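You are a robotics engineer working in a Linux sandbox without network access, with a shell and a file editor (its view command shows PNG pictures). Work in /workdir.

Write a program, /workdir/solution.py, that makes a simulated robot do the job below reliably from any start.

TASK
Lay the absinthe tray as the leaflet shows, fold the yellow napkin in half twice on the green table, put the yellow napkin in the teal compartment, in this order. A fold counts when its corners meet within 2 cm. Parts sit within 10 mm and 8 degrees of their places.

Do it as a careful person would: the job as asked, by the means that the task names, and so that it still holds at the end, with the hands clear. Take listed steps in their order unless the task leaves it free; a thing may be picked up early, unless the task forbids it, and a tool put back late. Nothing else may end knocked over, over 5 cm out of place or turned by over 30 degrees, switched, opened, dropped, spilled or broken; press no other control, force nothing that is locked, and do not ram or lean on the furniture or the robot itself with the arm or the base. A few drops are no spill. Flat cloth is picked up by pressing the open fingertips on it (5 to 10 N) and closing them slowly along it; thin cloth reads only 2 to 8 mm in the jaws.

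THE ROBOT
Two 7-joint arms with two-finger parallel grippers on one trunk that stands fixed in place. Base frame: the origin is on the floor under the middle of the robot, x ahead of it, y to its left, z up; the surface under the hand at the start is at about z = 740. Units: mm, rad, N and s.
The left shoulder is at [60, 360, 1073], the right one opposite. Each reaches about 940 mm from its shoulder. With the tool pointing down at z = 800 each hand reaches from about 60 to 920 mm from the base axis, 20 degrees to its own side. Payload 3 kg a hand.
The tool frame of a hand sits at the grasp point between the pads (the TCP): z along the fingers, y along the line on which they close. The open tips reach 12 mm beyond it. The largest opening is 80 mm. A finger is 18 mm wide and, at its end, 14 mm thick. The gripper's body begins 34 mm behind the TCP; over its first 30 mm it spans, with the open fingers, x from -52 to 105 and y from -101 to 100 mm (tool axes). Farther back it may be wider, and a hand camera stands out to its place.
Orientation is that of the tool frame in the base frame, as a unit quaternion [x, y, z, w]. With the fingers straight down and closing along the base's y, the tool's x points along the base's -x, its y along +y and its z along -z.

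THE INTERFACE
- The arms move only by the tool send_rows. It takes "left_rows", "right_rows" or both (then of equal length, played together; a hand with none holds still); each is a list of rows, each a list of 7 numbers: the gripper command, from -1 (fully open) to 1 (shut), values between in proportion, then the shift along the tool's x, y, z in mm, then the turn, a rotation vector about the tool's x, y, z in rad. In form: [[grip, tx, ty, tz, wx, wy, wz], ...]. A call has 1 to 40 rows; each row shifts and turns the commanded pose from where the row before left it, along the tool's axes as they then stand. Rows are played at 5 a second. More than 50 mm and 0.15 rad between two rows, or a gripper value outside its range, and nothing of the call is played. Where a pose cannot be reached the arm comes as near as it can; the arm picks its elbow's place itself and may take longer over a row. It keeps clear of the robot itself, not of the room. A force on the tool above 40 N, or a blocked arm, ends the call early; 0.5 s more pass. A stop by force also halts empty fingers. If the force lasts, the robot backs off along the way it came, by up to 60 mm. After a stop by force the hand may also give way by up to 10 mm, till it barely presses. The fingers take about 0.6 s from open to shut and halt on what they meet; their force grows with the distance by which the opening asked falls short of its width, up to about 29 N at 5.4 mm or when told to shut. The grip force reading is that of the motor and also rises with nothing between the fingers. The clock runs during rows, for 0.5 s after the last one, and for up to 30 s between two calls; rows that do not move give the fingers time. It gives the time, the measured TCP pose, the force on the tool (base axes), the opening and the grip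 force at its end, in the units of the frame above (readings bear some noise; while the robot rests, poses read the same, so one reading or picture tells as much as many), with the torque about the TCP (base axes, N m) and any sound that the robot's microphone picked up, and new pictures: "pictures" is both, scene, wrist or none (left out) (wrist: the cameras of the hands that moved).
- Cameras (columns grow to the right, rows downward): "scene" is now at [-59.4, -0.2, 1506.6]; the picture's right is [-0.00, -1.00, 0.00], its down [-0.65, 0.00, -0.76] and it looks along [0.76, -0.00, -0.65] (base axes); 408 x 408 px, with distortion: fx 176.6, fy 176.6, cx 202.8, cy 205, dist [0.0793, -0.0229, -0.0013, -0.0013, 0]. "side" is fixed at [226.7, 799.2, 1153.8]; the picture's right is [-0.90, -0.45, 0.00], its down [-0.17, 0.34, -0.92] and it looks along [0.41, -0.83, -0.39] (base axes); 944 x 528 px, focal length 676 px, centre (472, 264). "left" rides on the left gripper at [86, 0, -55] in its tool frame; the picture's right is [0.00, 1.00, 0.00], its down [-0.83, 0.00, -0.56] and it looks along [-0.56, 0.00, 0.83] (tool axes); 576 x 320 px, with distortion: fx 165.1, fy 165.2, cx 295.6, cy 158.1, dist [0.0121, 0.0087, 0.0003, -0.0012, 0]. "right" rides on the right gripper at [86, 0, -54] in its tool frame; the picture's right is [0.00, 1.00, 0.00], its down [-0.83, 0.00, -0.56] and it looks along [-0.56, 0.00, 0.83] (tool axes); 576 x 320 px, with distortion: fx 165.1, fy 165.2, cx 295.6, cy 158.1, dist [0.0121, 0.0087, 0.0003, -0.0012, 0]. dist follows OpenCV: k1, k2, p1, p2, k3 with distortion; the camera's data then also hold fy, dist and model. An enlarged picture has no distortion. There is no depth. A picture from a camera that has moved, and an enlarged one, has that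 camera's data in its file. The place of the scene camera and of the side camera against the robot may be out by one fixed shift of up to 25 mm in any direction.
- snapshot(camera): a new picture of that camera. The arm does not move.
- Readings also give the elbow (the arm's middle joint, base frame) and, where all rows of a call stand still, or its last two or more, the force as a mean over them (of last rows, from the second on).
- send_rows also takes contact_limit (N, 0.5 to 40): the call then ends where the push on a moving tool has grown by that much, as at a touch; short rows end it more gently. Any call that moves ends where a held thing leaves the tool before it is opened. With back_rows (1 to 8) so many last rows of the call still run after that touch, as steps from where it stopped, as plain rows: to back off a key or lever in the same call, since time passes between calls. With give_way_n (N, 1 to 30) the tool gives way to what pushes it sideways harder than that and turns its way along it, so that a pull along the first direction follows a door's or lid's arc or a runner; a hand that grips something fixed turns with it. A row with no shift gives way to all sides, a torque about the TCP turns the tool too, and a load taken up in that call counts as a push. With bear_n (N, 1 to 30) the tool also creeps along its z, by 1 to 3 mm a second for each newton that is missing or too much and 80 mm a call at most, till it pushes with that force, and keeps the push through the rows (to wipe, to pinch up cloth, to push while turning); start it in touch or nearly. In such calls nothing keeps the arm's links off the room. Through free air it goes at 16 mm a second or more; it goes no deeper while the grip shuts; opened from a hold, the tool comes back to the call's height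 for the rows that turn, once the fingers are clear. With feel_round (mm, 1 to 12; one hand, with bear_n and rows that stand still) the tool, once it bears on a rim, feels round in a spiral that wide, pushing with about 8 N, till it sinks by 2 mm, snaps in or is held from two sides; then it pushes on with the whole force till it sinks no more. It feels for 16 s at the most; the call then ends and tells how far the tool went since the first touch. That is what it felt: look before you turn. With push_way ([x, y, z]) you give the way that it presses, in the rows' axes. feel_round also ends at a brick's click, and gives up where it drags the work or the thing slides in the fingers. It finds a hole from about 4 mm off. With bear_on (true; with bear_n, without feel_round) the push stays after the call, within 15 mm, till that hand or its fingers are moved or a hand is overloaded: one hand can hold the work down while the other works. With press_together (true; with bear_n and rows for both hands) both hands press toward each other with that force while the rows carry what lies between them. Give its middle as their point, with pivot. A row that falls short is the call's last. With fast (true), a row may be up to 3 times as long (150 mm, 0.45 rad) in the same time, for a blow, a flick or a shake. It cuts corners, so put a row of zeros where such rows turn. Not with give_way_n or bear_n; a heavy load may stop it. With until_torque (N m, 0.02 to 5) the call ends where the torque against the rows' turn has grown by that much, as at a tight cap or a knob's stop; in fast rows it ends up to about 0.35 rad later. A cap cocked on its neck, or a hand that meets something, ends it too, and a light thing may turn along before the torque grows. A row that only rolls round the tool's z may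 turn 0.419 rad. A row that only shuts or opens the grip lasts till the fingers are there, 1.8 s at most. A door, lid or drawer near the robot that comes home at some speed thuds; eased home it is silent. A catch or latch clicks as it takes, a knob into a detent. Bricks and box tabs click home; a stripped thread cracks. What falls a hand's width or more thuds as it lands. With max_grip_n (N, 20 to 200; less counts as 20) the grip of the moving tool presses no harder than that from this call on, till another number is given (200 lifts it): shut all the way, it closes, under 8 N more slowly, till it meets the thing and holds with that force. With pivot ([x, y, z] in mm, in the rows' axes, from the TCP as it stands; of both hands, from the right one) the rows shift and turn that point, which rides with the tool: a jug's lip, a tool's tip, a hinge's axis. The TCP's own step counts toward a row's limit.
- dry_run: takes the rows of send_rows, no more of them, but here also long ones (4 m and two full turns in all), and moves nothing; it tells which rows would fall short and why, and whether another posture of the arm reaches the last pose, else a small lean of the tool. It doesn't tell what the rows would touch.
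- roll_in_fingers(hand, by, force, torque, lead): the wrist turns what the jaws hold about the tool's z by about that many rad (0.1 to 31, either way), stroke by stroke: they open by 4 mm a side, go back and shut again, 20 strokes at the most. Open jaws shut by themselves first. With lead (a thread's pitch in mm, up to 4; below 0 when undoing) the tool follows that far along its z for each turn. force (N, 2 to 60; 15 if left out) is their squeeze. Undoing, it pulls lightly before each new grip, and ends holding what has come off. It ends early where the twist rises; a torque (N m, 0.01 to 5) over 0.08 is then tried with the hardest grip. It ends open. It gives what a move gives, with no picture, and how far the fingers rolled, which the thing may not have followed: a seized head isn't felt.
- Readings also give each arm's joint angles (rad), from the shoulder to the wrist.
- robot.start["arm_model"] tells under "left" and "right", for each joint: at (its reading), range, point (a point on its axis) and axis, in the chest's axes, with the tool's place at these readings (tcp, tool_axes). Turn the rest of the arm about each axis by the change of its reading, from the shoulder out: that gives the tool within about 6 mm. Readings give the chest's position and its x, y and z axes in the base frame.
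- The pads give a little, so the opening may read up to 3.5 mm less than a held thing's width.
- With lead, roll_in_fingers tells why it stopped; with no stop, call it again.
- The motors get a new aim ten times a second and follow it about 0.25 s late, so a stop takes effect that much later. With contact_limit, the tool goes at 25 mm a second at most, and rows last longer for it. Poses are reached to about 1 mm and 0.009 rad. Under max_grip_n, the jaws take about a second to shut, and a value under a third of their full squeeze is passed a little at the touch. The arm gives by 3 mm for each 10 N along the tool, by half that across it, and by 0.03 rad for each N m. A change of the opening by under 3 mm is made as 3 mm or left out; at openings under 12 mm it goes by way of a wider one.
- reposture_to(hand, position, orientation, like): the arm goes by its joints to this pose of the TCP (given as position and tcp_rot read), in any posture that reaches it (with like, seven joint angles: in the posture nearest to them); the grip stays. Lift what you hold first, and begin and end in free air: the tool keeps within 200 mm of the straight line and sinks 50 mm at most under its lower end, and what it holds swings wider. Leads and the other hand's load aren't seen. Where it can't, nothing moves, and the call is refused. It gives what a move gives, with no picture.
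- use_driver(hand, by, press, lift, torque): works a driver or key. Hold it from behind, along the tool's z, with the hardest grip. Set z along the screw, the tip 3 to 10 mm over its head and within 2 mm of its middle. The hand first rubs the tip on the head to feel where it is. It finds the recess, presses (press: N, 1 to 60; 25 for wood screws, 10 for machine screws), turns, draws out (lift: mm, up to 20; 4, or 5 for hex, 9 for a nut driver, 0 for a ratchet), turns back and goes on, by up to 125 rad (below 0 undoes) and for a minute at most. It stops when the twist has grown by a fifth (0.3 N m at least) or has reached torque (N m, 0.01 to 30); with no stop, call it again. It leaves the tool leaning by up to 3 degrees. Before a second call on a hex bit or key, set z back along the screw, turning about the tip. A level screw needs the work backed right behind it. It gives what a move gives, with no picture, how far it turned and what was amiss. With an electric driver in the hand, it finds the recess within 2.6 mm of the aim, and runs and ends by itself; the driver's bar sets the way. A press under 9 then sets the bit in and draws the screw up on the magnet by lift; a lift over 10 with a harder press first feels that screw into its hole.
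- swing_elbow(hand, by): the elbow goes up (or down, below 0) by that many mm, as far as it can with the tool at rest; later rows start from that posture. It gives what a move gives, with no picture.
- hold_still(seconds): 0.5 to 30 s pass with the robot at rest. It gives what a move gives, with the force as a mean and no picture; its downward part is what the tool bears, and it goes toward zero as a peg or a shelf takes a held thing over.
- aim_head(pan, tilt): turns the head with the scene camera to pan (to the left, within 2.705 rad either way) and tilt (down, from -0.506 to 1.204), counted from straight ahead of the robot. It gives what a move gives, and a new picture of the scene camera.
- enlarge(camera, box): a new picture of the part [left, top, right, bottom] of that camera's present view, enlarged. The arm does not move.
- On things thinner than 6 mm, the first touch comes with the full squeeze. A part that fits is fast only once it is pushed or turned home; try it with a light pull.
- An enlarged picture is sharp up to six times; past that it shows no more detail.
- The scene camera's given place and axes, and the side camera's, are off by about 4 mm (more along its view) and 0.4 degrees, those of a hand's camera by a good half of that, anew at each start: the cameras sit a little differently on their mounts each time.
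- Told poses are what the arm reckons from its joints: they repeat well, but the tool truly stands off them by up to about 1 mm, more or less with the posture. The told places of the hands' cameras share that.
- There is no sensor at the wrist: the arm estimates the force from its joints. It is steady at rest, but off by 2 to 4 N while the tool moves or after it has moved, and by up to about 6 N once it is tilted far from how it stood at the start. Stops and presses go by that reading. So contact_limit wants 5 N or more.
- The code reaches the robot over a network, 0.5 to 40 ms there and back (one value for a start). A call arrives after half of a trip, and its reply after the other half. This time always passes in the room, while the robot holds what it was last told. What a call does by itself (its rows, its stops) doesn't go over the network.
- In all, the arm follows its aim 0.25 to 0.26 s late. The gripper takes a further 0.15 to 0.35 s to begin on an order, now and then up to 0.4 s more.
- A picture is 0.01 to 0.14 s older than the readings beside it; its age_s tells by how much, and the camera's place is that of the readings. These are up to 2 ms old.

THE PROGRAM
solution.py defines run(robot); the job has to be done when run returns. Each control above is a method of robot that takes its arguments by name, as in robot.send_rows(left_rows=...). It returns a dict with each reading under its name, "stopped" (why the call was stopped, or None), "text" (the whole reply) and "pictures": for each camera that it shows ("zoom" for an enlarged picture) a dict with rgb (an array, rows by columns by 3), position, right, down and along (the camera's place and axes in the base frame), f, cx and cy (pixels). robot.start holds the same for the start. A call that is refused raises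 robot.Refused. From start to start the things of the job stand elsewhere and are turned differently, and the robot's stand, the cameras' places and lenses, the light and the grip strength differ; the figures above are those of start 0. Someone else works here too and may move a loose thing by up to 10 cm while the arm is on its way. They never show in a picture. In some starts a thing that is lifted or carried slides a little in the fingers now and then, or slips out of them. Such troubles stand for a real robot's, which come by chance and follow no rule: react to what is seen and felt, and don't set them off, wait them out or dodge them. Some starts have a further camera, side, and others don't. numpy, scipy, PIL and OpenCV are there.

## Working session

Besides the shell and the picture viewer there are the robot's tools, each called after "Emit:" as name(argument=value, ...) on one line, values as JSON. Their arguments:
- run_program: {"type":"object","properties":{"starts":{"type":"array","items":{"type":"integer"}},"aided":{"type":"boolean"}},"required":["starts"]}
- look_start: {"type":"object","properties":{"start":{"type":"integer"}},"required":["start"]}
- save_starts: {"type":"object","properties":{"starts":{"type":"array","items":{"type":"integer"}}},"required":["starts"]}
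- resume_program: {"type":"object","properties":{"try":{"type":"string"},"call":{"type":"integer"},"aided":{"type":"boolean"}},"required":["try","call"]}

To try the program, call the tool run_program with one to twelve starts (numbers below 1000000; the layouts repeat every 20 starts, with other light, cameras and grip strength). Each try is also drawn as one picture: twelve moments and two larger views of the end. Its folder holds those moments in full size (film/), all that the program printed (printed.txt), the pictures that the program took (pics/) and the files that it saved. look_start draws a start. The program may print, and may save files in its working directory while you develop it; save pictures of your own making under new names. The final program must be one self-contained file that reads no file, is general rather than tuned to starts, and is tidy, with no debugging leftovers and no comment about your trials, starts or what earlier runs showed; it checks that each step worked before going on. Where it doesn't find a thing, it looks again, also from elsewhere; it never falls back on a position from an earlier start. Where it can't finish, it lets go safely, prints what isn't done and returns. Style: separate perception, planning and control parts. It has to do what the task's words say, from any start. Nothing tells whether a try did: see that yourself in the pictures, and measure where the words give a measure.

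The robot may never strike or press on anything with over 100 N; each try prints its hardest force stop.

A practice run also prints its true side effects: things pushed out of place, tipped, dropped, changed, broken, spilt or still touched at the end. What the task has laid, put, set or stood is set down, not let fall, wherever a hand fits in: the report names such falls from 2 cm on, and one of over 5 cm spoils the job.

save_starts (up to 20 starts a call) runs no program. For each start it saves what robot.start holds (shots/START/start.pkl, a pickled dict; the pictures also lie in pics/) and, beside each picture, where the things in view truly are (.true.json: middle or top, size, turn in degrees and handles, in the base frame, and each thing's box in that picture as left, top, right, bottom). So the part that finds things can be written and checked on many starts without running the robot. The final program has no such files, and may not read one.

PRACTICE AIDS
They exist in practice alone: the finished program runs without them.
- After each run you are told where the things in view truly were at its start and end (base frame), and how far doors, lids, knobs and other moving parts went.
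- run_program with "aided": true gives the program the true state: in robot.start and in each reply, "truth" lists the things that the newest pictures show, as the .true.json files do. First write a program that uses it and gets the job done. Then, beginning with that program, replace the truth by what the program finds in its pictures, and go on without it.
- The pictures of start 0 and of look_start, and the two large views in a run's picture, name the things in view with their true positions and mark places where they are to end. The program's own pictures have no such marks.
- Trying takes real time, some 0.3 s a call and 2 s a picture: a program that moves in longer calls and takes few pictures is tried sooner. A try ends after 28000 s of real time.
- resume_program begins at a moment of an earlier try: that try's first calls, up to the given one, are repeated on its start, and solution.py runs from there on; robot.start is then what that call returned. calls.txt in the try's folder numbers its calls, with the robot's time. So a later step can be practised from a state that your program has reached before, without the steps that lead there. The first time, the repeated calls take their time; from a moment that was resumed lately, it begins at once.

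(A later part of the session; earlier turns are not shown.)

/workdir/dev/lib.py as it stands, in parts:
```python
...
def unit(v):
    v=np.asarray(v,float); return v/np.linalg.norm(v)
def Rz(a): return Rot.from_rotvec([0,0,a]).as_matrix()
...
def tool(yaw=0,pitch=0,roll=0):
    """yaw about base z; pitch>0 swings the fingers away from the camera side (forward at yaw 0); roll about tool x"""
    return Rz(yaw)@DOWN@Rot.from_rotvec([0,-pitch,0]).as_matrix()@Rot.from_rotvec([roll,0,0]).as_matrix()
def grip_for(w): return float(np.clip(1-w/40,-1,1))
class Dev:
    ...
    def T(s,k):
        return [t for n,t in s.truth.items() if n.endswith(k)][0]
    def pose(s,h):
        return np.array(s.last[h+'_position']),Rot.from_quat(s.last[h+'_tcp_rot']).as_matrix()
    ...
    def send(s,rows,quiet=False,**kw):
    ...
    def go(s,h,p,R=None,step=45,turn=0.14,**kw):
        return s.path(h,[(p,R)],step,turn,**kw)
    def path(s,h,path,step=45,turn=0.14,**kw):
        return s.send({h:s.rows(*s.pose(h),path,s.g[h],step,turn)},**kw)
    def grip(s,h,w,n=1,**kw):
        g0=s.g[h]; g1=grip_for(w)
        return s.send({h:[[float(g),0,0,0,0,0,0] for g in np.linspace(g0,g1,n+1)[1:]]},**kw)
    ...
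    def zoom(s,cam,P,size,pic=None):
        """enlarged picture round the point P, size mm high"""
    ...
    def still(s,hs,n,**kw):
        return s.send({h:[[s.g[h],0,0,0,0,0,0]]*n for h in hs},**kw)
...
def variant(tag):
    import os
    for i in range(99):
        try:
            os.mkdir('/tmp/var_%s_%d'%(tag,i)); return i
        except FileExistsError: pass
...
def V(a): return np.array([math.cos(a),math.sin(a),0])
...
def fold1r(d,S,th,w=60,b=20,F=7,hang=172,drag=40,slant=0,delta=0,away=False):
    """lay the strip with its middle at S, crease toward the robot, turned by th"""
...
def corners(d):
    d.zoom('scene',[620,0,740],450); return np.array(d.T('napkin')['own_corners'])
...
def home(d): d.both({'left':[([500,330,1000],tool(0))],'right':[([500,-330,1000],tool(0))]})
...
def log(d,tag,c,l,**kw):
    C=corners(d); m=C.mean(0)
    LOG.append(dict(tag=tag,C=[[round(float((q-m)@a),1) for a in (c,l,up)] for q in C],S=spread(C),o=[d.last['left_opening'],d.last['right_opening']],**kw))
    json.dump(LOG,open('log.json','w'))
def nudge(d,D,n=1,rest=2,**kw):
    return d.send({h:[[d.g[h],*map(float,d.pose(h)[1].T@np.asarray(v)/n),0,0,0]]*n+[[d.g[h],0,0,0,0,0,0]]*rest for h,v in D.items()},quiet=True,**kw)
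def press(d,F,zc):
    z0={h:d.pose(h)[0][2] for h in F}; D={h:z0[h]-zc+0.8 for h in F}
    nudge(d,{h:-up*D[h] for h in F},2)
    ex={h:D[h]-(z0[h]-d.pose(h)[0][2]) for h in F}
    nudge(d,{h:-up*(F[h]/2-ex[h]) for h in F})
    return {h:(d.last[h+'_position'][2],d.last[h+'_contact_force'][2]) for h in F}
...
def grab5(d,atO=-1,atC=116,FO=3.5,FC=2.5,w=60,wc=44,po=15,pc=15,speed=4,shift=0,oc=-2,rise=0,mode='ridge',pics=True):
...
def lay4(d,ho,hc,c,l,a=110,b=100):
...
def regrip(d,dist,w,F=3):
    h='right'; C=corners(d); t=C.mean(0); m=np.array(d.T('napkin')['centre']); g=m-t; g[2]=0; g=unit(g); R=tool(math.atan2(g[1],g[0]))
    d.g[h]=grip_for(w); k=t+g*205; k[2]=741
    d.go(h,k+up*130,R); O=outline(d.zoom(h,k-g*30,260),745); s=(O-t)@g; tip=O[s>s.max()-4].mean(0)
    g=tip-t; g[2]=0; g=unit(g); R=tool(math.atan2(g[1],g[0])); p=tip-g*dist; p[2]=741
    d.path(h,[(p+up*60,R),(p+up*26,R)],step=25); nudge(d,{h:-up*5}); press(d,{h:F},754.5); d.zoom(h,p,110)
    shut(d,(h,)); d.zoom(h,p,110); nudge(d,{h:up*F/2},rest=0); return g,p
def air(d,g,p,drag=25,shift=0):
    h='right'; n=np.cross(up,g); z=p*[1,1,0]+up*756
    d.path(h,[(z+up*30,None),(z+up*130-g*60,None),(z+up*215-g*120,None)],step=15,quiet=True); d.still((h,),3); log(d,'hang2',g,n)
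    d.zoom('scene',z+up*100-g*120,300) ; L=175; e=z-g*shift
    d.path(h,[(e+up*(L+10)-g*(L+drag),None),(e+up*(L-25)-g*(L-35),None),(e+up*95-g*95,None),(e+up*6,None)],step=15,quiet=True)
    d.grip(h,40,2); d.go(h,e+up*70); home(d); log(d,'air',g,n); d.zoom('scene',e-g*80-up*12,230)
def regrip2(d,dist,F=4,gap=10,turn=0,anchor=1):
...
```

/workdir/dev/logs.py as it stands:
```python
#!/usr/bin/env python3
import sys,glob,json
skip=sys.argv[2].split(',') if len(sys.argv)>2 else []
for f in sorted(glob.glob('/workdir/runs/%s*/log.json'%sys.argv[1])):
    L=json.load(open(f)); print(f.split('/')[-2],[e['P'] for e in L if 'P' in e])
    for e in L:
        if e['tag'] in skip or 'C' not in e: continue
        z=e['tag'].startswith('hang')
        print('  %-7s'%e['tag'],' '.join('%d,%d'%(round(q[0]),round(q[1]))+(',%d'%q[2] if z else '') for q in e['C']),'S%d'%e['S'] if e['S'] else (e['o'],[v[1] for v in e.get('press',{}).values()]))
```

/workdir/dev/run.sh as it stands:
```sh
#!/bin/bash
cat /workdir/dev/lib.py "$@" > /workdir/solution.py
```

Emit:
run_program(starts=[19,39,59,79,99,119,139,159,179,199,219,239], aided=true)

```text
start 19: the program ran to its end; ended at 117 s after 63 calls; force stops 0; side effects: none; picture: runs/031_start19/film.png
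truly, at the start (base frame, mm): walnut serving tray middle [637.0, -381.0, 751.0], turned -22.0 degrees; corked water carafe middle [810.0, 212.0, 794.0], turned 175.0 degrees; green-rimmed saucer middle [526.0, 243.0, 749.0], turned -25.0 degrees; absinthe glass middle [634.0, 485.0, 803.0], turned 75.0 degrees; slotted spoon middle [543.0, 376.0, 760.0], turned 177.0 degrees; sugar cube middle [776.0, 412.0, 748.0], turned 60.0 degrees; yellow napkin middle [616.0, 4.0, 740.0], its own corners [[453.0, 154.0, 741.0], [466.0, -148.0, 741.0], [770.0, -141.0, 741.0], [756.0, 162.0, 741.0]], 100% lying open; green table top [770.0, 0.0, 740.0], turned -90.0 degrees; teal compartment top [612.0, -442.0, 746.0], turned -22.0 degrees; spoon rest middle [562.0, 375.0, 749.0], turned -93.0 degrees; leaflet middle [983.0, -56.0, 873.0], turned -81.0 degrees
truly, at the end (base frame, mm): walnut serving tray middle [637.0, -381.0, 751.0], turned -22.0 degrees; corked water carafe middle [810.0, 212.0, 794.0], turned 175.0 degrees; green-rimmed saucer middle [526.0, 243.0, 749.0], turned -25.0 degrees; absinthe glass middle [634.0, 485.0, 803.0], turned 75.0 degrees; slotted spoon middle [543.0, 376.0, 760.0], turned 177.0 degrees; sugar cube middle [776.0, 412.0, 748.0], turned 60.0 degrees; yellow napkin middle [568.0, 6.0, 750.0], its own corners [[480.0, 11.0, 741.0], [473.0, 12.0, 745.0], [473.0, 6.0, 744.0], [494.0, 10.0, 741.0]], 25% lying open; green table top [770.0, 0.0, 740.0], turned -90.0 degrees; teal compartment top [612.0, -442.0, 746.0], turned -22.0 degrees; spoon rest middle [562.0, 375.0, 749.0], turned -93.0 degrees

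start 39: the program ran to its end; ended at 115 s after 63 calls; force stops 0; side effects: none; picture: runs/031_start39/film.png
truly, at the start (base frame, mm): walnut serving tray middle [637.0, -380.0, 751.0], turned -22.0 degrees; corked water carafe middle [810.0, 212.0, 794.0], turned 175.0 degrees; green-rimmed saucer middle [526.0, 243.0, 749.0], turned -25.0 degrees; absinthe glass middle [634.0, 485.0, 803.0], turned 75.0 degrees; slotted spoon middle [543.0, 376.0, 760.0], turned 177.0 degrees; sugar cube middle [776.0, 413.0, 748.0], turned 60.0 degrees; yellow napkin middle [616.0, 4.0, 740.0], its own corners [[453.0, 154.0, 741.0], [466.0, -148.0, 741.0], [770.0, -140.0, 741.0], [756.0, 162.0, 741.0]], 100% lying open; green table top [770.0, 0.0, 740.0], turned -90.0 degrees; teal compartment top [612.0, -442.0, 746.0], turned -22.0 degrees; spoon rest middle [562.0, 375.0, 749.0], turned -93.0 degrees; leaflet middle [983.0, -55.0, 873.0], turned -81.0 degrees
truly, at the end (base frame, mm): walnut serving tray middle [637.0, -380.0, 751.0], turned -22.0 degrees; corked water carafe middle [810.0, 212.0, 794.0], turned 175.0 degrees; green-rimmed saucer middle [526.0, 243.0, 749.0], turned -25.0 degrees; absinthe glass middle [634.0, 485.0, 803.0], turned 75.0 degrees; slotted spoon middle [543.0, 376.0, 760.0], turned 177.0 degrees; sugar cube middle [776.0, 413.0, 748.0], turned 60.0 degrees; yellow napkin middle [595.0, 18.0, 749.0], its own corners [[505.0, 38.0, 741.0], [497.0, 6.0, 741.0], [499.0, -10.0, 741.0], [523.0, 22.0, 741.0]], 29% lying open; green table top [770.0, 0.0, 740.0], turned -90.0 degrees; teal compartment top [612.0, -442.0, 746.0], turned -22.0 degrees; spoon rest middle [562.0, 375.0, 749.0], turned -93.0 degrees

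start 59: the program ran to its end; ended at 131 s after 63 calls; force stops 0; side effects: none; picture: runs/031_start59/film.png
truly, at the start (base frame, mm): walnut serving tray middle [637.0, -381.0, 751.0], turned -22.0 degrees; corked water carafe middle [810.0, 212.0, 794.0], turned 175.0 degrees; green-rimmed saucer middle [526.0, 243.0, 749.0], turned -25.0 degrees; absinthe glass middle [634.0, 485.0, 803.0], turned 75.0 degrees; slotted spoon middle [543.0, 376.0, 760.0], turned 177.0 degrees; sugar cube middle [776.0, 412.0, 748.0], turned 60.0 degrees; yellow napkin middle [616.0, 4.0, 740.0], its own corners [[453.0, 154.0, 741.0], [466.0, -148.0, 741.0], [770.0, -141.0, 741.0], [756.0, 162.0, 741.0]], 100% lying open; green table top [770.0, 0.0, 740.0], turned -90.0 degrees; teal compartment top [612.0, -442.0, 746.0], turned -22.0 degrees; spoon rest middle [562.0, 375.0, 749.0], turned -93.0 degrees
truly, at the end (base frame, mm): walnut serving tray middle [637.0, -381.0, 751.0], turned -22.0 degrees; corked water carafe middle [810.0, 212.0, 794.0], turned 175.0 degrees; green-rimmed saucer middle [526.0, 243.0, 749.0], turned -25.0 degrees; absinthe glass middle [634.0, 485.0, 803.0], turned 75.0 degrees; slotted spoon middle [543.0, 376.0, 760.0], turned 177.0 degrees; sugar cube middle [776.0, 412.0, 748.0], turned 60.0 degrees; yellow napkin middle [576.0, 7.0, 748.0], its own corners [[483.0, 30.0, 741.0], [481.0, -24.0, 741.0], [486.0, -16.0, 741.0], [480.0, 27.0, 741.0]], 28% lying open; green table top [770.0, 0.0, 740.0], turned -90.0 degrees; teal compartment top [612.0, -442.0, 746.0], turned -22.0 degrees; spoon rest middle [562.0, 375.0, 749.0], turned -93.0 degrees

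start 79: the program ran to its end; ended at 122 s after 63 calls; force stops 0; side effects: none; picture: runs/031_start79/film.png
truly, at the start (base frame, mm): walnut serving tray middle [637.0, -381.0, 751.0], turned -22.0 degrees; corked water carafe middle [810.0, 212.0, 794.0], turned 175.0 degrees; green-rimmed saucer middle [526.0, 243.0, 749.0], turned -25.0 degrees; absinthe glass middle [634.0, 485.0, 803.0], turned 75.0 degrees; slotted spoon middle [543.0, 376.0, 760.0], turned 177.0 degrees; sugar cube middle [776.0, 412.0, 748.0], turned 60.0 degrees; yellow napkin middle [616.0, 4.0, 740.0], its own corners [[453.0, 154.0, 741.0], [466.0, -148.0, 741.0], [770.0, -141.0, 741.0], [756.0, 162.0, 741.0]], 100% lying open; green table top [770.0, 0.0, 740.0], turned -90.0 degrees; teal compartment top [612.0, -442.0, 746.0], turned -22.0 degrees; spoon rest middle [562.0, 375.0, 749.0], turned -93.0 degrees
truly, at the end (base frame, mm): walnut serving tray middle [637.0, -381.0, 751.0], turned -22.0 degrees; corked water carafe middle [810.0, 212.0, 794.0], turned 175.0 degrees; green-rimmed saucer middle [526.0, 243.0, 749.0], turned -25.0 degrees; absinthe glass middle [634.0, 485.0, 803.0], turned 75.0 degrees; slotted spoon middle [543.0, 376.0, 760.0], turned 177.0 degrees; sugar cube middle [776.0, 412.0, 748.0], turned 60.0 degrees; yellow napkin middle [566.0, -13.0, 755.0], its own corners [[501.0, 22.0, 747.0], [495.0, -50.0, 741.0], [537.0, -76.0, 741.0], [471.0, -7.0, 742.0]], 26% lying open; green table top [770.0, 0.0, 740.0], turned -90.0 degrees; teal compartment top [612.0, -442.0, 746.0], turned -22.0 degrees; spoon rest middle [562.0, 375.0, 749.0], turned -93.0 degrees
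STOP stopped in row 14 (left hand): the held thing left the tool; the commanded pose is now the

start 99: the program ran to its end; ended at 112 s after 62 calls; force stops 0; side effects: none; picture: runs/031_start99/film.png
truly, at the start (base frame, mm): walnut serving tray middle [637.0, -380.0, 751.0], turned -22.0 degrees; corked water carafe middle [810.0, 212.0, 794.0], turned 175.0 degrees; green-rimmed saucer middle [526.0, 243.0, 749.0], turned -25.0 degrees; absinthe glass middle [634.0, 485.0, 803.0], turned 75.0 degrees; slotted spoon middle [543.0, 376.0, 760.0], turned 177.0 degrees; sugar cube middle [776.0, 413.0, 748.0], turned 60.0 degrees; yellow napkin middle [616.0, 4.0, 740.0], its own corners [[453.0, 154.0, 741.0], [466.0, -148.0, 741.0], [770.0, -140.0, 741.0], [756.0, 162.0, 741.0]], 100% lying open; green table top [770.0, 0.0, 740.0], turned -90.0 degrees; teal compartment top [612.0, -442.0, 746.0], turned -22.0 degrees; spoon rest middle [562.0, 375.0, 749.0], turned -93.0 degrees
truly, at the end (base frame, mm): walnut serving tray middle [637.0, -380.0, 751.0], turned -22.0 degrees; corked water carafe middle [810.0, 212.0, 794.0], turned 175.0 degrees; green-rimmed saucer middle [526.0, 243.0, 749.0], turned -25.0 degrees; absinthe glass middle [634.0, 485.0, 803.0], turned 75.0 degrees; slotted spoon middle [543.0, 376.0, 760.0], turned 177.0 degrees; sugar cube middle [776.0, 413.0, 748.0], turned 60.0 degrees; yellow napkin middle [572.0, -17.0, 751.0], its own corners [[491.0, 37.0, 741.0], [485.0, -14.0, 742.0], [490.0, -55.0, 741.0], [469.0, -31.0, 741.0]], 26% lying open; green table top [770.0, 0.0, 740.0], turned -90.0 degrees; teal compartment top [612.0, -442.0, 746.0], turned -22.0 degrees; spoon rest middle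 [562.0, 375.0, 749.0], turned -93.0 degrees

start 119: the program ran to its end; ended at 124 s after 62 calls; force stops 0; side effects: none; picture: runs/031_start119/film.png
truly, at the start (base frame, mm): walnut serving tray middle [637.0, -381.0, 751.0], turned -22.0 degrees; corked water carafe middle [810.0, 212.0, 794.0], turned 175.0 degrees; green-rimmed saucer middle [526.0, 243.0, 749.0], turned -25.0 degrees; absinthe glass middle [634.0, 485.0, 803.0], turned 75.0 degrees; slotted spoon middle [543.0, 376.0, 760.0], turned 177.0 degrees; sugar cube middle [776.0, 412.0, 748.0], turned 60.0 degrees; yellow napkin middle [616.0, 4.0, 740.0], its own corners [[453.0, 154.0, 741.0], [466.0, -148.0, 741.0], [770.0, -141.0, 741.0], [756.0, 162.0, 741.0]], 100% lying open; green table top [770.0, 0.0, 740.0], turned -90.0 degrees; teal compartment top [612.0, -442.0, 746.0], turned -22.0 degrees; spoon rest middle [562.0, 375.0, 749.0], turned -93.0 degrees
truly, at the end (base frame, mm): walnut serving tray middle [637.0, -381.0, 751.0], turned -22.0 degrees; corked water carafe middle [810.0, 212.0, 794.0], turned 175.0 degrees; green-rimmed saucer middle [526.0, 243.0, 749.0], turned -25.0 degrees; absinthe glass middle [634.0, 485.0, 803.0], turned 75.0 degrees; slotted spoon middle [543.0, 376.0, 760.0], turned 177.0 degrees; sugar cube middle [776.0, 412.0, 748.0], turned 60.0 degrees; yellow napkin middle [600.0, 30.0, 751.0], its own corners [[518.0, 94.0, 741.0], [497.0, 31.0, 743.0], [513.0, 24.0, 741.0], [523.0, 80.0, 741.0]], 30% lying open; green table top [770.0, 0.0, 740.0], turned -90.0 degrees; teal compartment top [612.0, -442.0, 746.0], turned -22.0 degrees; spoon rest middle [562.0, 375.0, 749.0], turned -93.0 degrees

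start 139: the program ran to its end; ended at 111 s after 62 calls; force stops 0; side effects: none; picture: runs/031_start139/film.png
truly, at the start (base frame, mm): walnut serving tray middle [637.0, -380.0, 751.0], turned -22.0 degrees; corked water carafe middle [810.0, 212.0, 794.0], turned 175.0 degrees; green-rimmed saucer middle [526.0, 243.0, 749.0], turned -25.0 degrees; absinthe glass middle [634.0, 485.0, 803.0], turned 75.0 degrees; slotted spoon middle [543.0, 376.0, 760.0], turned 177.0 degrees; sugar cube middle [776.0, 413.0, 748.0], turned 60.0 degrees; yellow napkin middle [616.0, 4.0, 740.0], its own corners [[453.0, 154.0, 741.0], [466.0, -148.0, 741.0], [770.0, -140.0, 741.0], [756.0, 162.0, 741.0]], 100% lying open; green table top [770.0, 0.0, 740.0], turned -90.0 degrees; teal compartment top [612.0, -442.0, 746.0], turned -22.0 degrees; spoon rest middle [562.0, 375.0, 749.0], turned -93.0 degrees
truly, at the end (base frame, mm): walnut serving tray middle [637.0, -380.0, 751.0], turned -22.0 degrees; corked water carafe middle [810.0, 212.0, 794.0], turned 175.0 degrees; green-rimmed saucer middle [526.0, 243.0, 749.0], turned -25.0 degrees; absinthe glass middle [634.0, 485.0, 803.0], turned 75.0 degrees; slotted spoon middle [543.0, 376.0, 760.0], turned 177.0 degrees; sugar cube middle [776.0, 413.0, 748.0], turned 60.0 degrees; yellow napkin middle [582.0, -5.0, 748.0], its own corners [[487.0, 54.0, 741.0], [489.0, -38.0, 741.0], [521.0, -23.0, 741.0], [481.0, -5.0, 741.0]], 30% lying open; green table top [770.0, 0.0, 740.0], turned -90.0 degrees; teal compartment top [612.0, -442.0, 746.0], turned -22.0 degrees; spoon rest middle [562.0, 375.0, 749.0], turned -93.0 degrees

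start 159: the program ran to its end; ended at 111 s after 63 calls; force stops 0; side effects: none; picture: runs/031_start159/film.png
truly, at the start (base frame, mm): walnut serving tray middle [637.0, -381.0, 751.0], turned -22.0 degrees; corked water carafe middle [810.0, 212.0, 794.0], turned 175.0 degrees; green-rimmed saucer middle [526.0, 243.0, 749.0], turned -25.0 degrees; absinthe glass middle [634.0, 485.0, 803.0], turned 75.0 degrees; slotted spoon middle [543.0, 376.0, 760.0], turned 177.0 degrees; sugar cube middle [776.0, 412.0, 748.0], turned 60.0 degrees; yellow napkin middle [616.0, 4.0, 740.0], its own corners [[453.0, 154.0, 741.0], [466.0, -148.0, 741.0], [770.0, -141.0, 741.0], [756.0, 162.0, 741.0]], 100% lying open; green table top [770.0, 0.0, 740.0], turned -90.0 degrees; teal compartment top [612.0, -442.0, 746.0], turned -22.0 degrees; spoon rest middle [562.0, 375.0, 749.0], turned -93.0 degrees
truly, at the end (base frame, mm): walnut serving tray middle [637.0, -381.0, 751.0], turned -22.0 degrees; corked water carafe middle [810.0, 212.0, 794.0], turned 175.0 degrees; green-rimmed saucer middle [526.0, 243.0, 749.0], turned -25.0 degrees; absinthe glass middle [634.0, 485.0, 803.0], turned 75.0 degrees; slotted spoon middle [543.0, 376.0, 760.0], turned 177.0 degrees; sugar cube middle [776.0, 412.0, 748.0], turned 60.0 degrees; yellow napkin middle [575.0, 17.0, 747.0], its own corners [[483.0, 64.0, 741.0], [480.0, 36.0, 743.0], [478.0, 1.0, 741.0], [473.0, 37.0, 741.0]], 29% lying open; green table top [770.0, 0.0, 740.0], turned -90.0 degrees; teal compartment top [612.0, -442.0, 746.0], turned -22.0 degrees; spoon rest middle [562.0, 375.0, 749.0], turned -93.0 degrees

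start 179: the program ran to its end; ended at 125 s after 62 calls; force stops 0; side effects: none; picture: runs/031_start179/film.png
truly, at the start (base frame, mm): walnut serving tray middle [637.0, -381.0, 751.0], turned -22.0 degrees; corked water carafe middle [810.0, 212.0, 794.0], turned 175.0 degrees; green-rimmed saucer middle [526.0, 243.0, 749.0], turned -25.0 degrees; absinthe glass middle [634.0, 485.0, 803.0], turned 75.0 degrees; slotted spoon middle [543.0, 376.0, 760.0], turned 177.0 degrees; sugar cube middle [776.0, 412.0, 748.0], turned 60.0 degrees; yellow napkin middle [616.0, 4.0, 740.0], its own corners [[453.0, 154.0, 741.0], [466.0, -148.0, 741.0], [770.0, -141.0, 741.0], [756.0, 162.0, 741.0]], 100% lying open; green table top [770.0, 0.0, 740.0], turned -90.0 degrees; teal compartment top [612.0, -442.0, 746.0], turned -22.0 degrees; spoon rest middle [562.0, 375.0, 749.0], turned -93.0 degrees
truly, at the end (base frame, mm): walnut serving tray middle [637.0, -381.0, 751.0], turned -22.0 degrees; corked water carafe middle [810.0, 212.0, 794.0], turned 175.0 degrees; green-rimmed saucer middle [526.0, 243.0, 749.0], turned -25.0 degrees; absinthe glass middle [634.0, 485.0, 803.0], turned 75.0 degrees; slotted spoon middle [543.0, 376.0, 760.0], turned 177.0 degrees; sugar cube middle [776.0, 412.0, 748.0], turned 60.0 degrees; yellow napkin middle [571.0, 15.0, 750.0], its own corners [[494.0, 61.0, 741.0], [471.0, -9.0, 741.0], [475.0, -8.0, 741.0], [490.0, 53.0, 741.0]], 28% lying open; green table top [770.0, 0.0, 740.0], turned -90.0 degrees; teal compartment top [612.0, -442.0, 746.0], turned -22.0 degrees; spoon rest middle [562.0, 375.0, 749.0], turned -93.0 degrees

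start 199: the program ran to its end; ended at 119 s after 62 calls; force stops 0; side effects: none; picture: runs/031_start199/film.png
truly, at the start (base frame, mm): walnut serving tray middle [637.0, -381.0, 751.0], turned -22.0 degrees; corked water carafe middle [810.0, 212.0, 794.0], turned 175.0 degrees; green-rimmed saucer middle [526.0, 243.0, 749.0], turned -25.0 degrees; absinthe glass middle [634.0, 485.0, 803.0], turned 75.0 degrees; slotted spoon middle [543.0, 376.0, 760.0], turned 177.0 degrees; sugar cube middle [776.0, 412.0, 748.0], turned 60.0 degrees; yellow napkin middle [616.0, 4.0, 740.0], its own corners [[453.0, 154.0, 741.0], [466.0, -148.0, 741.0], [770.0, -141.0, 741.0], [756.0, 162.0, 741.0]], 100% lying open; green table top [770.0, 0.0, 740.0], turned -90.0 degrees; teal compartment top [612.0, -442.0, 746.0], turned -22.0 degrees; spoon rest middle [562.0, 375.0, 749.0], turned -93.0 degrees
truly, at the end (base frame, mm): walnut serving tray middle [637.0, -381.0, 751.0], turned -22.0 degrees; corked water carafe middle [810.0, 212.0, 794.0], turned 175.0 degrees; green-rimmed saucer middle [526.0, 243.0, 749.0], turned -25.0 degrees; absinthe glass middle [634.0, 485.0, 803.0], turned 75.0 degrees; slotted spoon middle [543.0, 376.0, 760.0], turned 177.0 degrees; sugar cube middle [776.0, 412.0, 748.0], turned 60.0 degrees; yellow napkin middle [584.0, 32.0, 750.0], its own corners [[507.0, 77.0, 741.0], [478.0, 28.0, 741.0], [497.0, 27.0, 741.0], [498.0, 58.0, 741.0]], 28% lying open; green table top [770.0, 0.0, 740.0], turned -90.0 degrees; teal compartment top [612.0, -442.0, 746.0], turned -22.0 degrees; spoon rest middle [562.0, 375.0, 749.0], turned -93.0 degrees

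start 219: the program ran to its end; ended at 123 s after 62 calls; force stops 0; side effects: none; picture: runs/031_start219/film.png
truly, at the start (base frame, mm): walnut serving tray middle [637.0, -381.0, 751.0], turned -22.0 degrees; corked water carafe middle [810.0, 212.0, 794.0], turned 175.0 degrees; green-rimmed saucer middle [526.0, 243.0, 749.0], turned -25.0 degrees; absinthe glass middle [634.0, 485.0, 803.0], turned 75.0 degrees; slotted spoon middle [543.0, 376.0, 760.0], turned 177.0 degrees; sugar cube middle [776.0, 412.0, 748.0], turned 60.0 degrees; yellow napkin middle [616.0, 4.0, 740.0], its own corners [[453.0, 154.0, 741.0], [466.0, -148.0, 741.0], [770.0, -141.0, 741.0], [756.0, 162.0, 741.0]], 100% lying open; green table top [770.0, 0.0, 740.0], turned -90.0 degrees; teal compartment top [612.0, -442.0, 746.0], turned -22.0 degrees; spoon rest middle [562.0, 375.0, 749.0], turned -93.0 degrees; leaflet middle [983.0, -56.0, 873.0], turned -81.0 degrees
truly, at the end (base frame, mm): walnut serving tray middle [637.0, -381.0, 751.0], turned -22.0 degrees; corked water carafe middle [810.0, 212.0, 794.0], turned 175.0 degrees; green-rimmed saucer middle [526.0, 243.0, 749.0], turned -25.0 degrees; absinthe glass middle [634.0, 485.0, 803.0], turned 75.0 degrees; slotted spoon middle [543.0, 376.0, 760.0], turned 177.0 degrees; sugar cube middle [776.0, 412.0, 748.0], turned 60.0 degrees; yellow napkin middle [584.0, 27.0, 749.0], its own corners [[500.0, 79.0, 741.0], [482.0, 33.0, 741.0], [490.0, 27.0, 741.0], [498.0, 66.0, 741.0]], 28% lying open; green table top [770.0, 0.0, 740.0], turned -90.0 degrees; teal compartment top [612.0, -442.0, 746.0], turned -22.0 degrees; spoon rest middle [562.0, 375.0, 749.0], turned -93.0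 degrees

start 239: the program ran to its end; ended at 128 s after 62 calls; force stops 0; side effects: none; picture: runs/031_start239/film.png
truly, at the start (base frame, mm): walnut serving tray middle [637.0, -381.0, 751.0], turned -22.0 degrees; corked water carafe middle [810.0, 212.0, 794.0], turned 175.0 degrees; green-rimmed saucer middle [526.0, 243.0, 749.0], turned -25.0 degrees; absinthe glass middle [634.0, 485.0, 803.0], turned 75.0 degrees; slotted spoon middle [543.0, 376.0, 760.0], turned 177.0 degrees; sugar cube middle [776.0, 412.0, 748.0], turned 60.0 degrees; yellow napkin middle [616.0, 4.0, 740.0], its own corners [[453.0, 154.0, 741.0], [466.0, -148.0, 741.0], [770.0, -141.0, 741.0], [756.0, 162.0, 741.0]], 100% lying open; green table top [770.0, 0.0, 740.0], turned -90.0 degrees; teal compartment top [612.0, -442.0, 746.0], turned -22.0 degrees; spoon rest middle [562.0, 375.0, 749.0], turned -93.0 degrees
truly, at the end (base frame, mm): walnut serving tray middle [637.0, -381.0, 751.0], turned -22.0 degrees; corked water carafe middle [810.0, 212.0, 794.0], turned 175.0 degrees; green-rimmed saucer middle [526.0, 243.0, 749.0], turned -25.0 degrees; absinthe glass middle [634.0, 485.0, 803.0], turned 75.0 degrees; slotted spoon middle [543.0, 376.0, 760.0], turned 177.0 degrees; sugar cube middle [776.0, 412.0, 748.0], turned 60.0 degrees; yellow napkin middle [567.0, 20.0, 750.0], its own corners [[471.0, 55.0, 741.0], [469.0, 23.0, 744.0], [483.0, 17.0, 742.0], [468.0, 41.0, 741.0]], 26% lying open; green table top [770.0, 0.0, 740.0], turned -90.0 degrees; teal compartment top [612.0, -442.0, 746.0], turned -22.0 degrees; spoon rest middle [562.0, 375.0, 749.0], turned -93.0 degrees
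```

```bash
cd /workdir; dev/logs.py 031 f1,lay,hang,shut
```

```text
031_start119 [[136, [35, 6, 10, 0, 0]], [9.2, [-0.2, -1.7]], [[754.7, 5.9], 2.6, False]]
  free    8,-8 -6,1 -2,6 1,1 S17
  hang2   -6,24,-7 -4,-18,-1 6,-28,9 4,22,-1 S55
  air     5,37 -16,-26 0,-33 10,23 S70
031_start139 [[136, [35, 6, 10, 25]], [10.6, [4.4, -3.0]], [[754.1, 7.6], 3.2, False]]
  free    8,-12 -5,2 -4,9 0,0 S24
  hang2   0,35,2 -12,-17,6 3,-30,0 9,12,-10 S65
  air     -5,57 -7,-35 26,-21 -14,-1 S92
031_start159 [[128, [35, 8]], [4.0, [2.7, -2.6]], [[754.4, 8.8], 4.6, False]]
  free    4,-2 8,-12 -9,9 -2,5 S26
  hang2   9,25,-3 -10,-1,9 1,-31,1 0,7,-7 S57
  air     3,30 1,2 1,-34 -6,2 S63
031_start179 [[136, [50, 8]], [7.6, [2.8, -1.8]], [[755.2, 7.7], 3.0, False]]
  free    9,-11 -8,3 -2,5 0,3 S22
  hang2   38,34,-8 -31,-30,9 -28,-29,7 21,25,-8 S96
  air     13,36 -13,-33 -9,-32 9,28 S73
031_start19 [[128, [50, 4]], [10.7, [3.6, -1.8]], [[755.2, 3.5], 3.1, False]]
  free    6,-6 -4,-2 -3,6 1,2 S15
  hang2   11,9,-7 -11,-3,7 -5,-6,3 6,1,-3 S28
  air     0,1 -7,3 -7,-3 14,-1 S21
031_start199 [[136, [35, 4]], [9.0, [1.5, 0.2]], [[755.0, 3.1], 4.3, False]]
  free    7,-11 -6,0 -2,7 0,5 S20
  hang2   4,22,-4 -14,-20,0 2,-13,6 7,12,-2 S45
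  air     13,29 -18,-19 2,-20 3,10 S56
031_start219 [[136, [35, 8]], [10.2, [1.9, -4.8]], [[755.0, 9.6], 3.0, False]]
  free    6,-4 -6,-1 -3,2 3,2 S12
  hang2   -1,25,-4 -5,-20,2 1,-21,4 4,17,-2 S46
  air     9,27 -11,-18 -4,-24 6,14 S53
031_start239 [[136, [50, 4]], [10.8, [1.3, -3.5]], [[756.1, 3.0], 3.0, False]]
  free    3,-6 6,-11 -8,12 -2,6 S26
  hang2   2,16,-9 -12,-14,2 9,-14,10 2,12,-4 S36
  air     -1,21 -4,-11 10,-17 -4,7 S39
031_start39 [[128, [35, 6, 10, 0, 0]], [10.8, [1.1, -0.8]], [[756.0, 4.7], 2.5, True]]
  free    20,-12 -10,-2 -8,3 -2,10 S32
  hang2   1,25,1 -6,-9,2 1,-20,0 4,4,-4 S45
  air     1,24 -10,-7 -9,-23 18,6 S48
031_start59 [[128, [50, 8]], [10.4, [1.6, -0.2]], [[754.4, 6.2], 2.9, False]]
  free    6,-6 -6,1 -2,1 3,4 S13
  hang2   19,24,-7 -18,-29,7 -13,-11,3 12,17,-4 S65
  air     2,26 -3,-28 3,-20 -2,23 S54
031_start79 [[128, [35, 4]], [6.2, [2.1, -2.8]], [[754.7, 5.5], 2.9, False]]
  free    18,-7 -9,-3 -6,1 -2,10 S27
  hang2   14,35,1 -18,-14,13 12,-27,-5 -7,7,-9 S62
  air     0,50 -6,-22 36,-48 -30,21 S104
031_start99 [[128, [35, 6, 10, 25]], [6.2, [3.1, -0.4]], [[755.5, 5.8], 4.8, False]]
  free    7,-5 -7,-1 -4,1 4,4 S14
  hang2   16,43,-4 -14,0,22 5,-39,-1 -7,-4,-17 S82
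  air     8,53 1,2 5,-39 -15,-15 S92
```

```bash
cd /workdir; dev/logs.py 031 hang2,air,free | grep -v '^031' | awk '{printf "%s%s",$0,(NR%4?" |":"\n")}' | sed 's/  */ /g' | cut -c1-200; SL=6 PACK=1 ASP=1 dev/mont.py 031 6 260
```

```text
 f1 153,-6 -149,0 -151,4 147,3 S304 | shut -34,-15 25,-2 23,-4 -34,-15 ([2.6, 2.6], [9.4, 5.4]) | hang 6,-7,0 -9,4,2 -1,6,-1 5,-3,0 S18 | lay 7,-8 -5,1 -2,6 0,1 S17
 f1 154,-6 -148,0 -152,5 146,1 S307 | shut -36,-15 29,-7 28,-10 -34,-15 ([2.9, 2.2], [8.8, 5.9]) | hang 3,-7,-2 -2,-1,7 -4,8,-1 3,0,-2 S17 | lay 8,-12 -4,2 -4,9 0,1 S24
 f1 154,-5 -148,-2 -152,4 146,2 S306 | shut -35,-15 38,-12 23,-2 -32,-13 ([2.9, 1.9], [9.1, 4.0]) | hang 7,0,-4 -4,-12,15 -6,11,-5 3,1,-5 S31 | lay 2,-3 8,-13 -9,10 -2,6 S28
 f1 154,-7 -149,2 -153,5 148,0 S306 | shut -34,-15 24,-7 26,-10 -34,-14 ([3.5, 2.3], [7.6, 4.5]) | hang 5,-9,0 -4,3,1 -2,6,0 2,0,-1 S16 | lay 9,-12 -7,3 -3,5 0,4 S22
 f1 154,-6 -149,-1 -152,4 147,2 S307 | shut -38,-19 23,-1 23,-3 -35,-17 ([3.1, 2.0], [6.9, 2.2]) | hang 10,-2,-2 -13,-3,4 -7,7,0 10,-2,-2 S24 | lay 7,-6 -3,-2 -3,5 0,2 S15
 f1 154,-7 -149,2 -153,4 148,2 S306 | shut -35,-16 26,-7 27,-9 -33,-14 ([3.7, 2.5], [5.3, 3.5]) | hang 4,-10,-1 -8,-2,4 -1,10,0 5,2,-2 S21 | lay 7,-12 -6,1 -1,7 0,4 S20
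 f1 155,-8 -148,2 -153,7 146,-1 S308 | shut -35,-15 23,-1 23,-4 -34,-14 ([2.7, 2.4], [5.8, 3.2]) | hang 5,-6,0 -7,2,3 -3,6,-2 5,-2,-1 S14 | lay 6,-4 -5,-2 -4,3 3,3 S12
 f1 155,-6 -149,0 -152,6 145,0 S307 | shut -36,-16 45,-25 29,-15 -33,-13 ([3.2, 2.7], [5.3, 3.7]) | hang 4,-5,-5 -6,-13,17 -3,14,-6 5,5,-6 S35 | lay 1,-6 10,-14 -9,13 -2,6 S32
 f1 154,-6 -148,0 -152,6 146,0 S306 | shut -36,-18 23,3 23,0 -35,-16 ([3.4, 2.0], [8.8, 1.6]) | hang 11,-8,0 -11,3,4 -12,9,-2 12,-4,-2 S29 | lay 20,-12 -11,-2 -8,4 -2,10 S32
 f1 154,-7 -149,2 -153,4 148,2 S306 | shut -34,-15 25,-5 26,-7 -34,-13 ([3.3, 3.1], [6.5, 4.9]) | hang 6,-5,0 -8,3,1 -3,4,0 5,-2,0 S16 | lay 6,-6 -6,1 -3,1 3,4 S13
 f1 155,-6 -149,0 -152,6 146,-1 S306 | shut -37,-19 26,1 26,-4 -38,-16 ([2.6, 1.9], [4.7, 5.0]) | hang 10,-6,-2 -9,3,6 -10,9,-1 9,-6,-2 S25 | lay 16,-9 -9,-1 -5,4 -2,7 S25
 f1 154,-7 -149,0 -153,5 148,2 S307 | shut -36,-15 25,-5 27,-10 -34,-15 ([3.2, 2.6], [9.0, 4.3]) | hang 5,-7,-1 -4,5,1 -3,6,0 2,-4,0 S15 | lay 7,-5 -6,0 -4,1 4,4 S14
(1560, 520)
```

```bash
cd /workdir; cat >> dev/lib.py <<'E'
def tray_frame(d):
    t=d.T('tray'); a=math.radians(t['yaw']); return np.array([*t['centre'][:2],740.]),V(a),V(a+math.pi/2)
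def drag(d,g,via,L=120,lift=45):
    from scipy.interpolate import CubicSpline
    h='right'; p,R0=d.pose(h); z=754; o,ex,ey=tray_frame(d)
    P=np.array([p[:2]]+[v[:2] for v in via]); s=np.r_[0,np.cumsum(np.linalg.norm(np.diff(P,axis=0),axis=1))]
    Q=CubicSpline(s,P,bc_type='natural')(np.linspace(0,s[-1],int(s[-1]/12)))
    tail=p[:2]-g[:2]*L; a0=a=math.atan2(g[1],g[0]); path=[]
    for i,q in enumerate(Q[1:]):
        u=unit(q-tail); tail=q-u*L; a+=(math.atan2(u[1],u[0])-a+math.pi)%(2*math.pi)-math.pi
        r=np.r_[q,740]-o; out=max(abs(r@ex)-107,abs(r@ey)-172)
        left=np.linalg.norm(q-Q[-1])
        zz=z+min(8+4*i,np.interp(out,[40,100],[lift,15]),np.interp(left,[0,70],[14,lift]))
        path.append((np.r_[q,zz],Rz(a-a0)@R0))
    n=len(path)//3
    for k,seg in enumerate([path[:n],path[n:2*n],path[2*n:]]):
        d.path(h,seg,step=30,quiet=True); log(d,'drag%d'%k,V(a),V(a+math.pi/2)); d.zoom('scene',d.pose(h)[0],330)
    e=d.pose(h)[0]; d.grip(h,40,2); d.go(h,e+up*70); home(d); log(d,'in',V(a),V(a+math.pi/2)); d.zoom('scene',o-ey*66,260)
def regrip3(d,dist,F=5,gap=10):
    h='right'; C=corners(d); t=C.mean(0); m=np.array(d.T('napkin')['centre']); g=t-m; g[2]=0; g=unit(g); R=tool(math.atan2(-g[1],-g[0])+math.pi/2)
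    w=dist+gap; d.g[h]=grip_for(w); tip=t+g*((C-t)@g).max(); p=tip+g*(gap-w/2); p[2]=741
    d.path(h,[(p+up*100,R),(p+up*26,R)],step=25); nudge(d,{h:-up*5}); P=press(d,{h:F},753.5); d.zoom(h,p,90)
    k=int(w/4); sh=R.T@(-g)*(w/2/k)
    r=d.send({h:[[float(x),*map(float,sh),0,0,0] for x in np.linspace(d.g[h],1,k+1)[1:]]+[[1,0,0,0,0,0,0]]*3},quiet=True)
    if r['stopped']: d.still((h,),4)
    d.zoom(h,p,90); nudge(d,{h:up*F/2},rest=0); log(d,'clamp',g,np.cross(up,g),P=(P[h],d.last['right_opening'],bool(r['stopped']))); return g,d.pose(h)[0]
E
cat > dev/e25.py <<'E'
def run(robot):
    d=Dev(robot); d.zoom('scene',[650,-150,740],700); H=('left','right')
    v=variant('e25'); P=dict(rise=25,wc=46,FC=3,atC=128,atO=3,FO=7,oc=-1)
    front=d.T('table')['top'][0]-350
    fold1r(d,[front+165,0],math.radians(-45),away=True); home(d)
    log(d,'f1',V(math.pi/4),V(-math.pi/4),P=v)
    lay4(d,*grab5(d,pics=False,**P),a=115,b=95)
    o,ex,ey=tray_frame(d); cc=o-ey*66; u=V(math.radians(-135))
    via=[np.array([725,-60.]),np.array([700,-180.]),cc-u*60,cc+u*80]
    if v%3==0: drag(d,regrip(d,28,70)[0],via)
    elif v%3==1: drag(d,regrip2(d,45,5)[0],via)
    else:
        for k in range(2): air(d,*regrip3(d,[40,55][v//3]))
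E
dev/run.sh dev/e25.py
```

```text
(no output)
```

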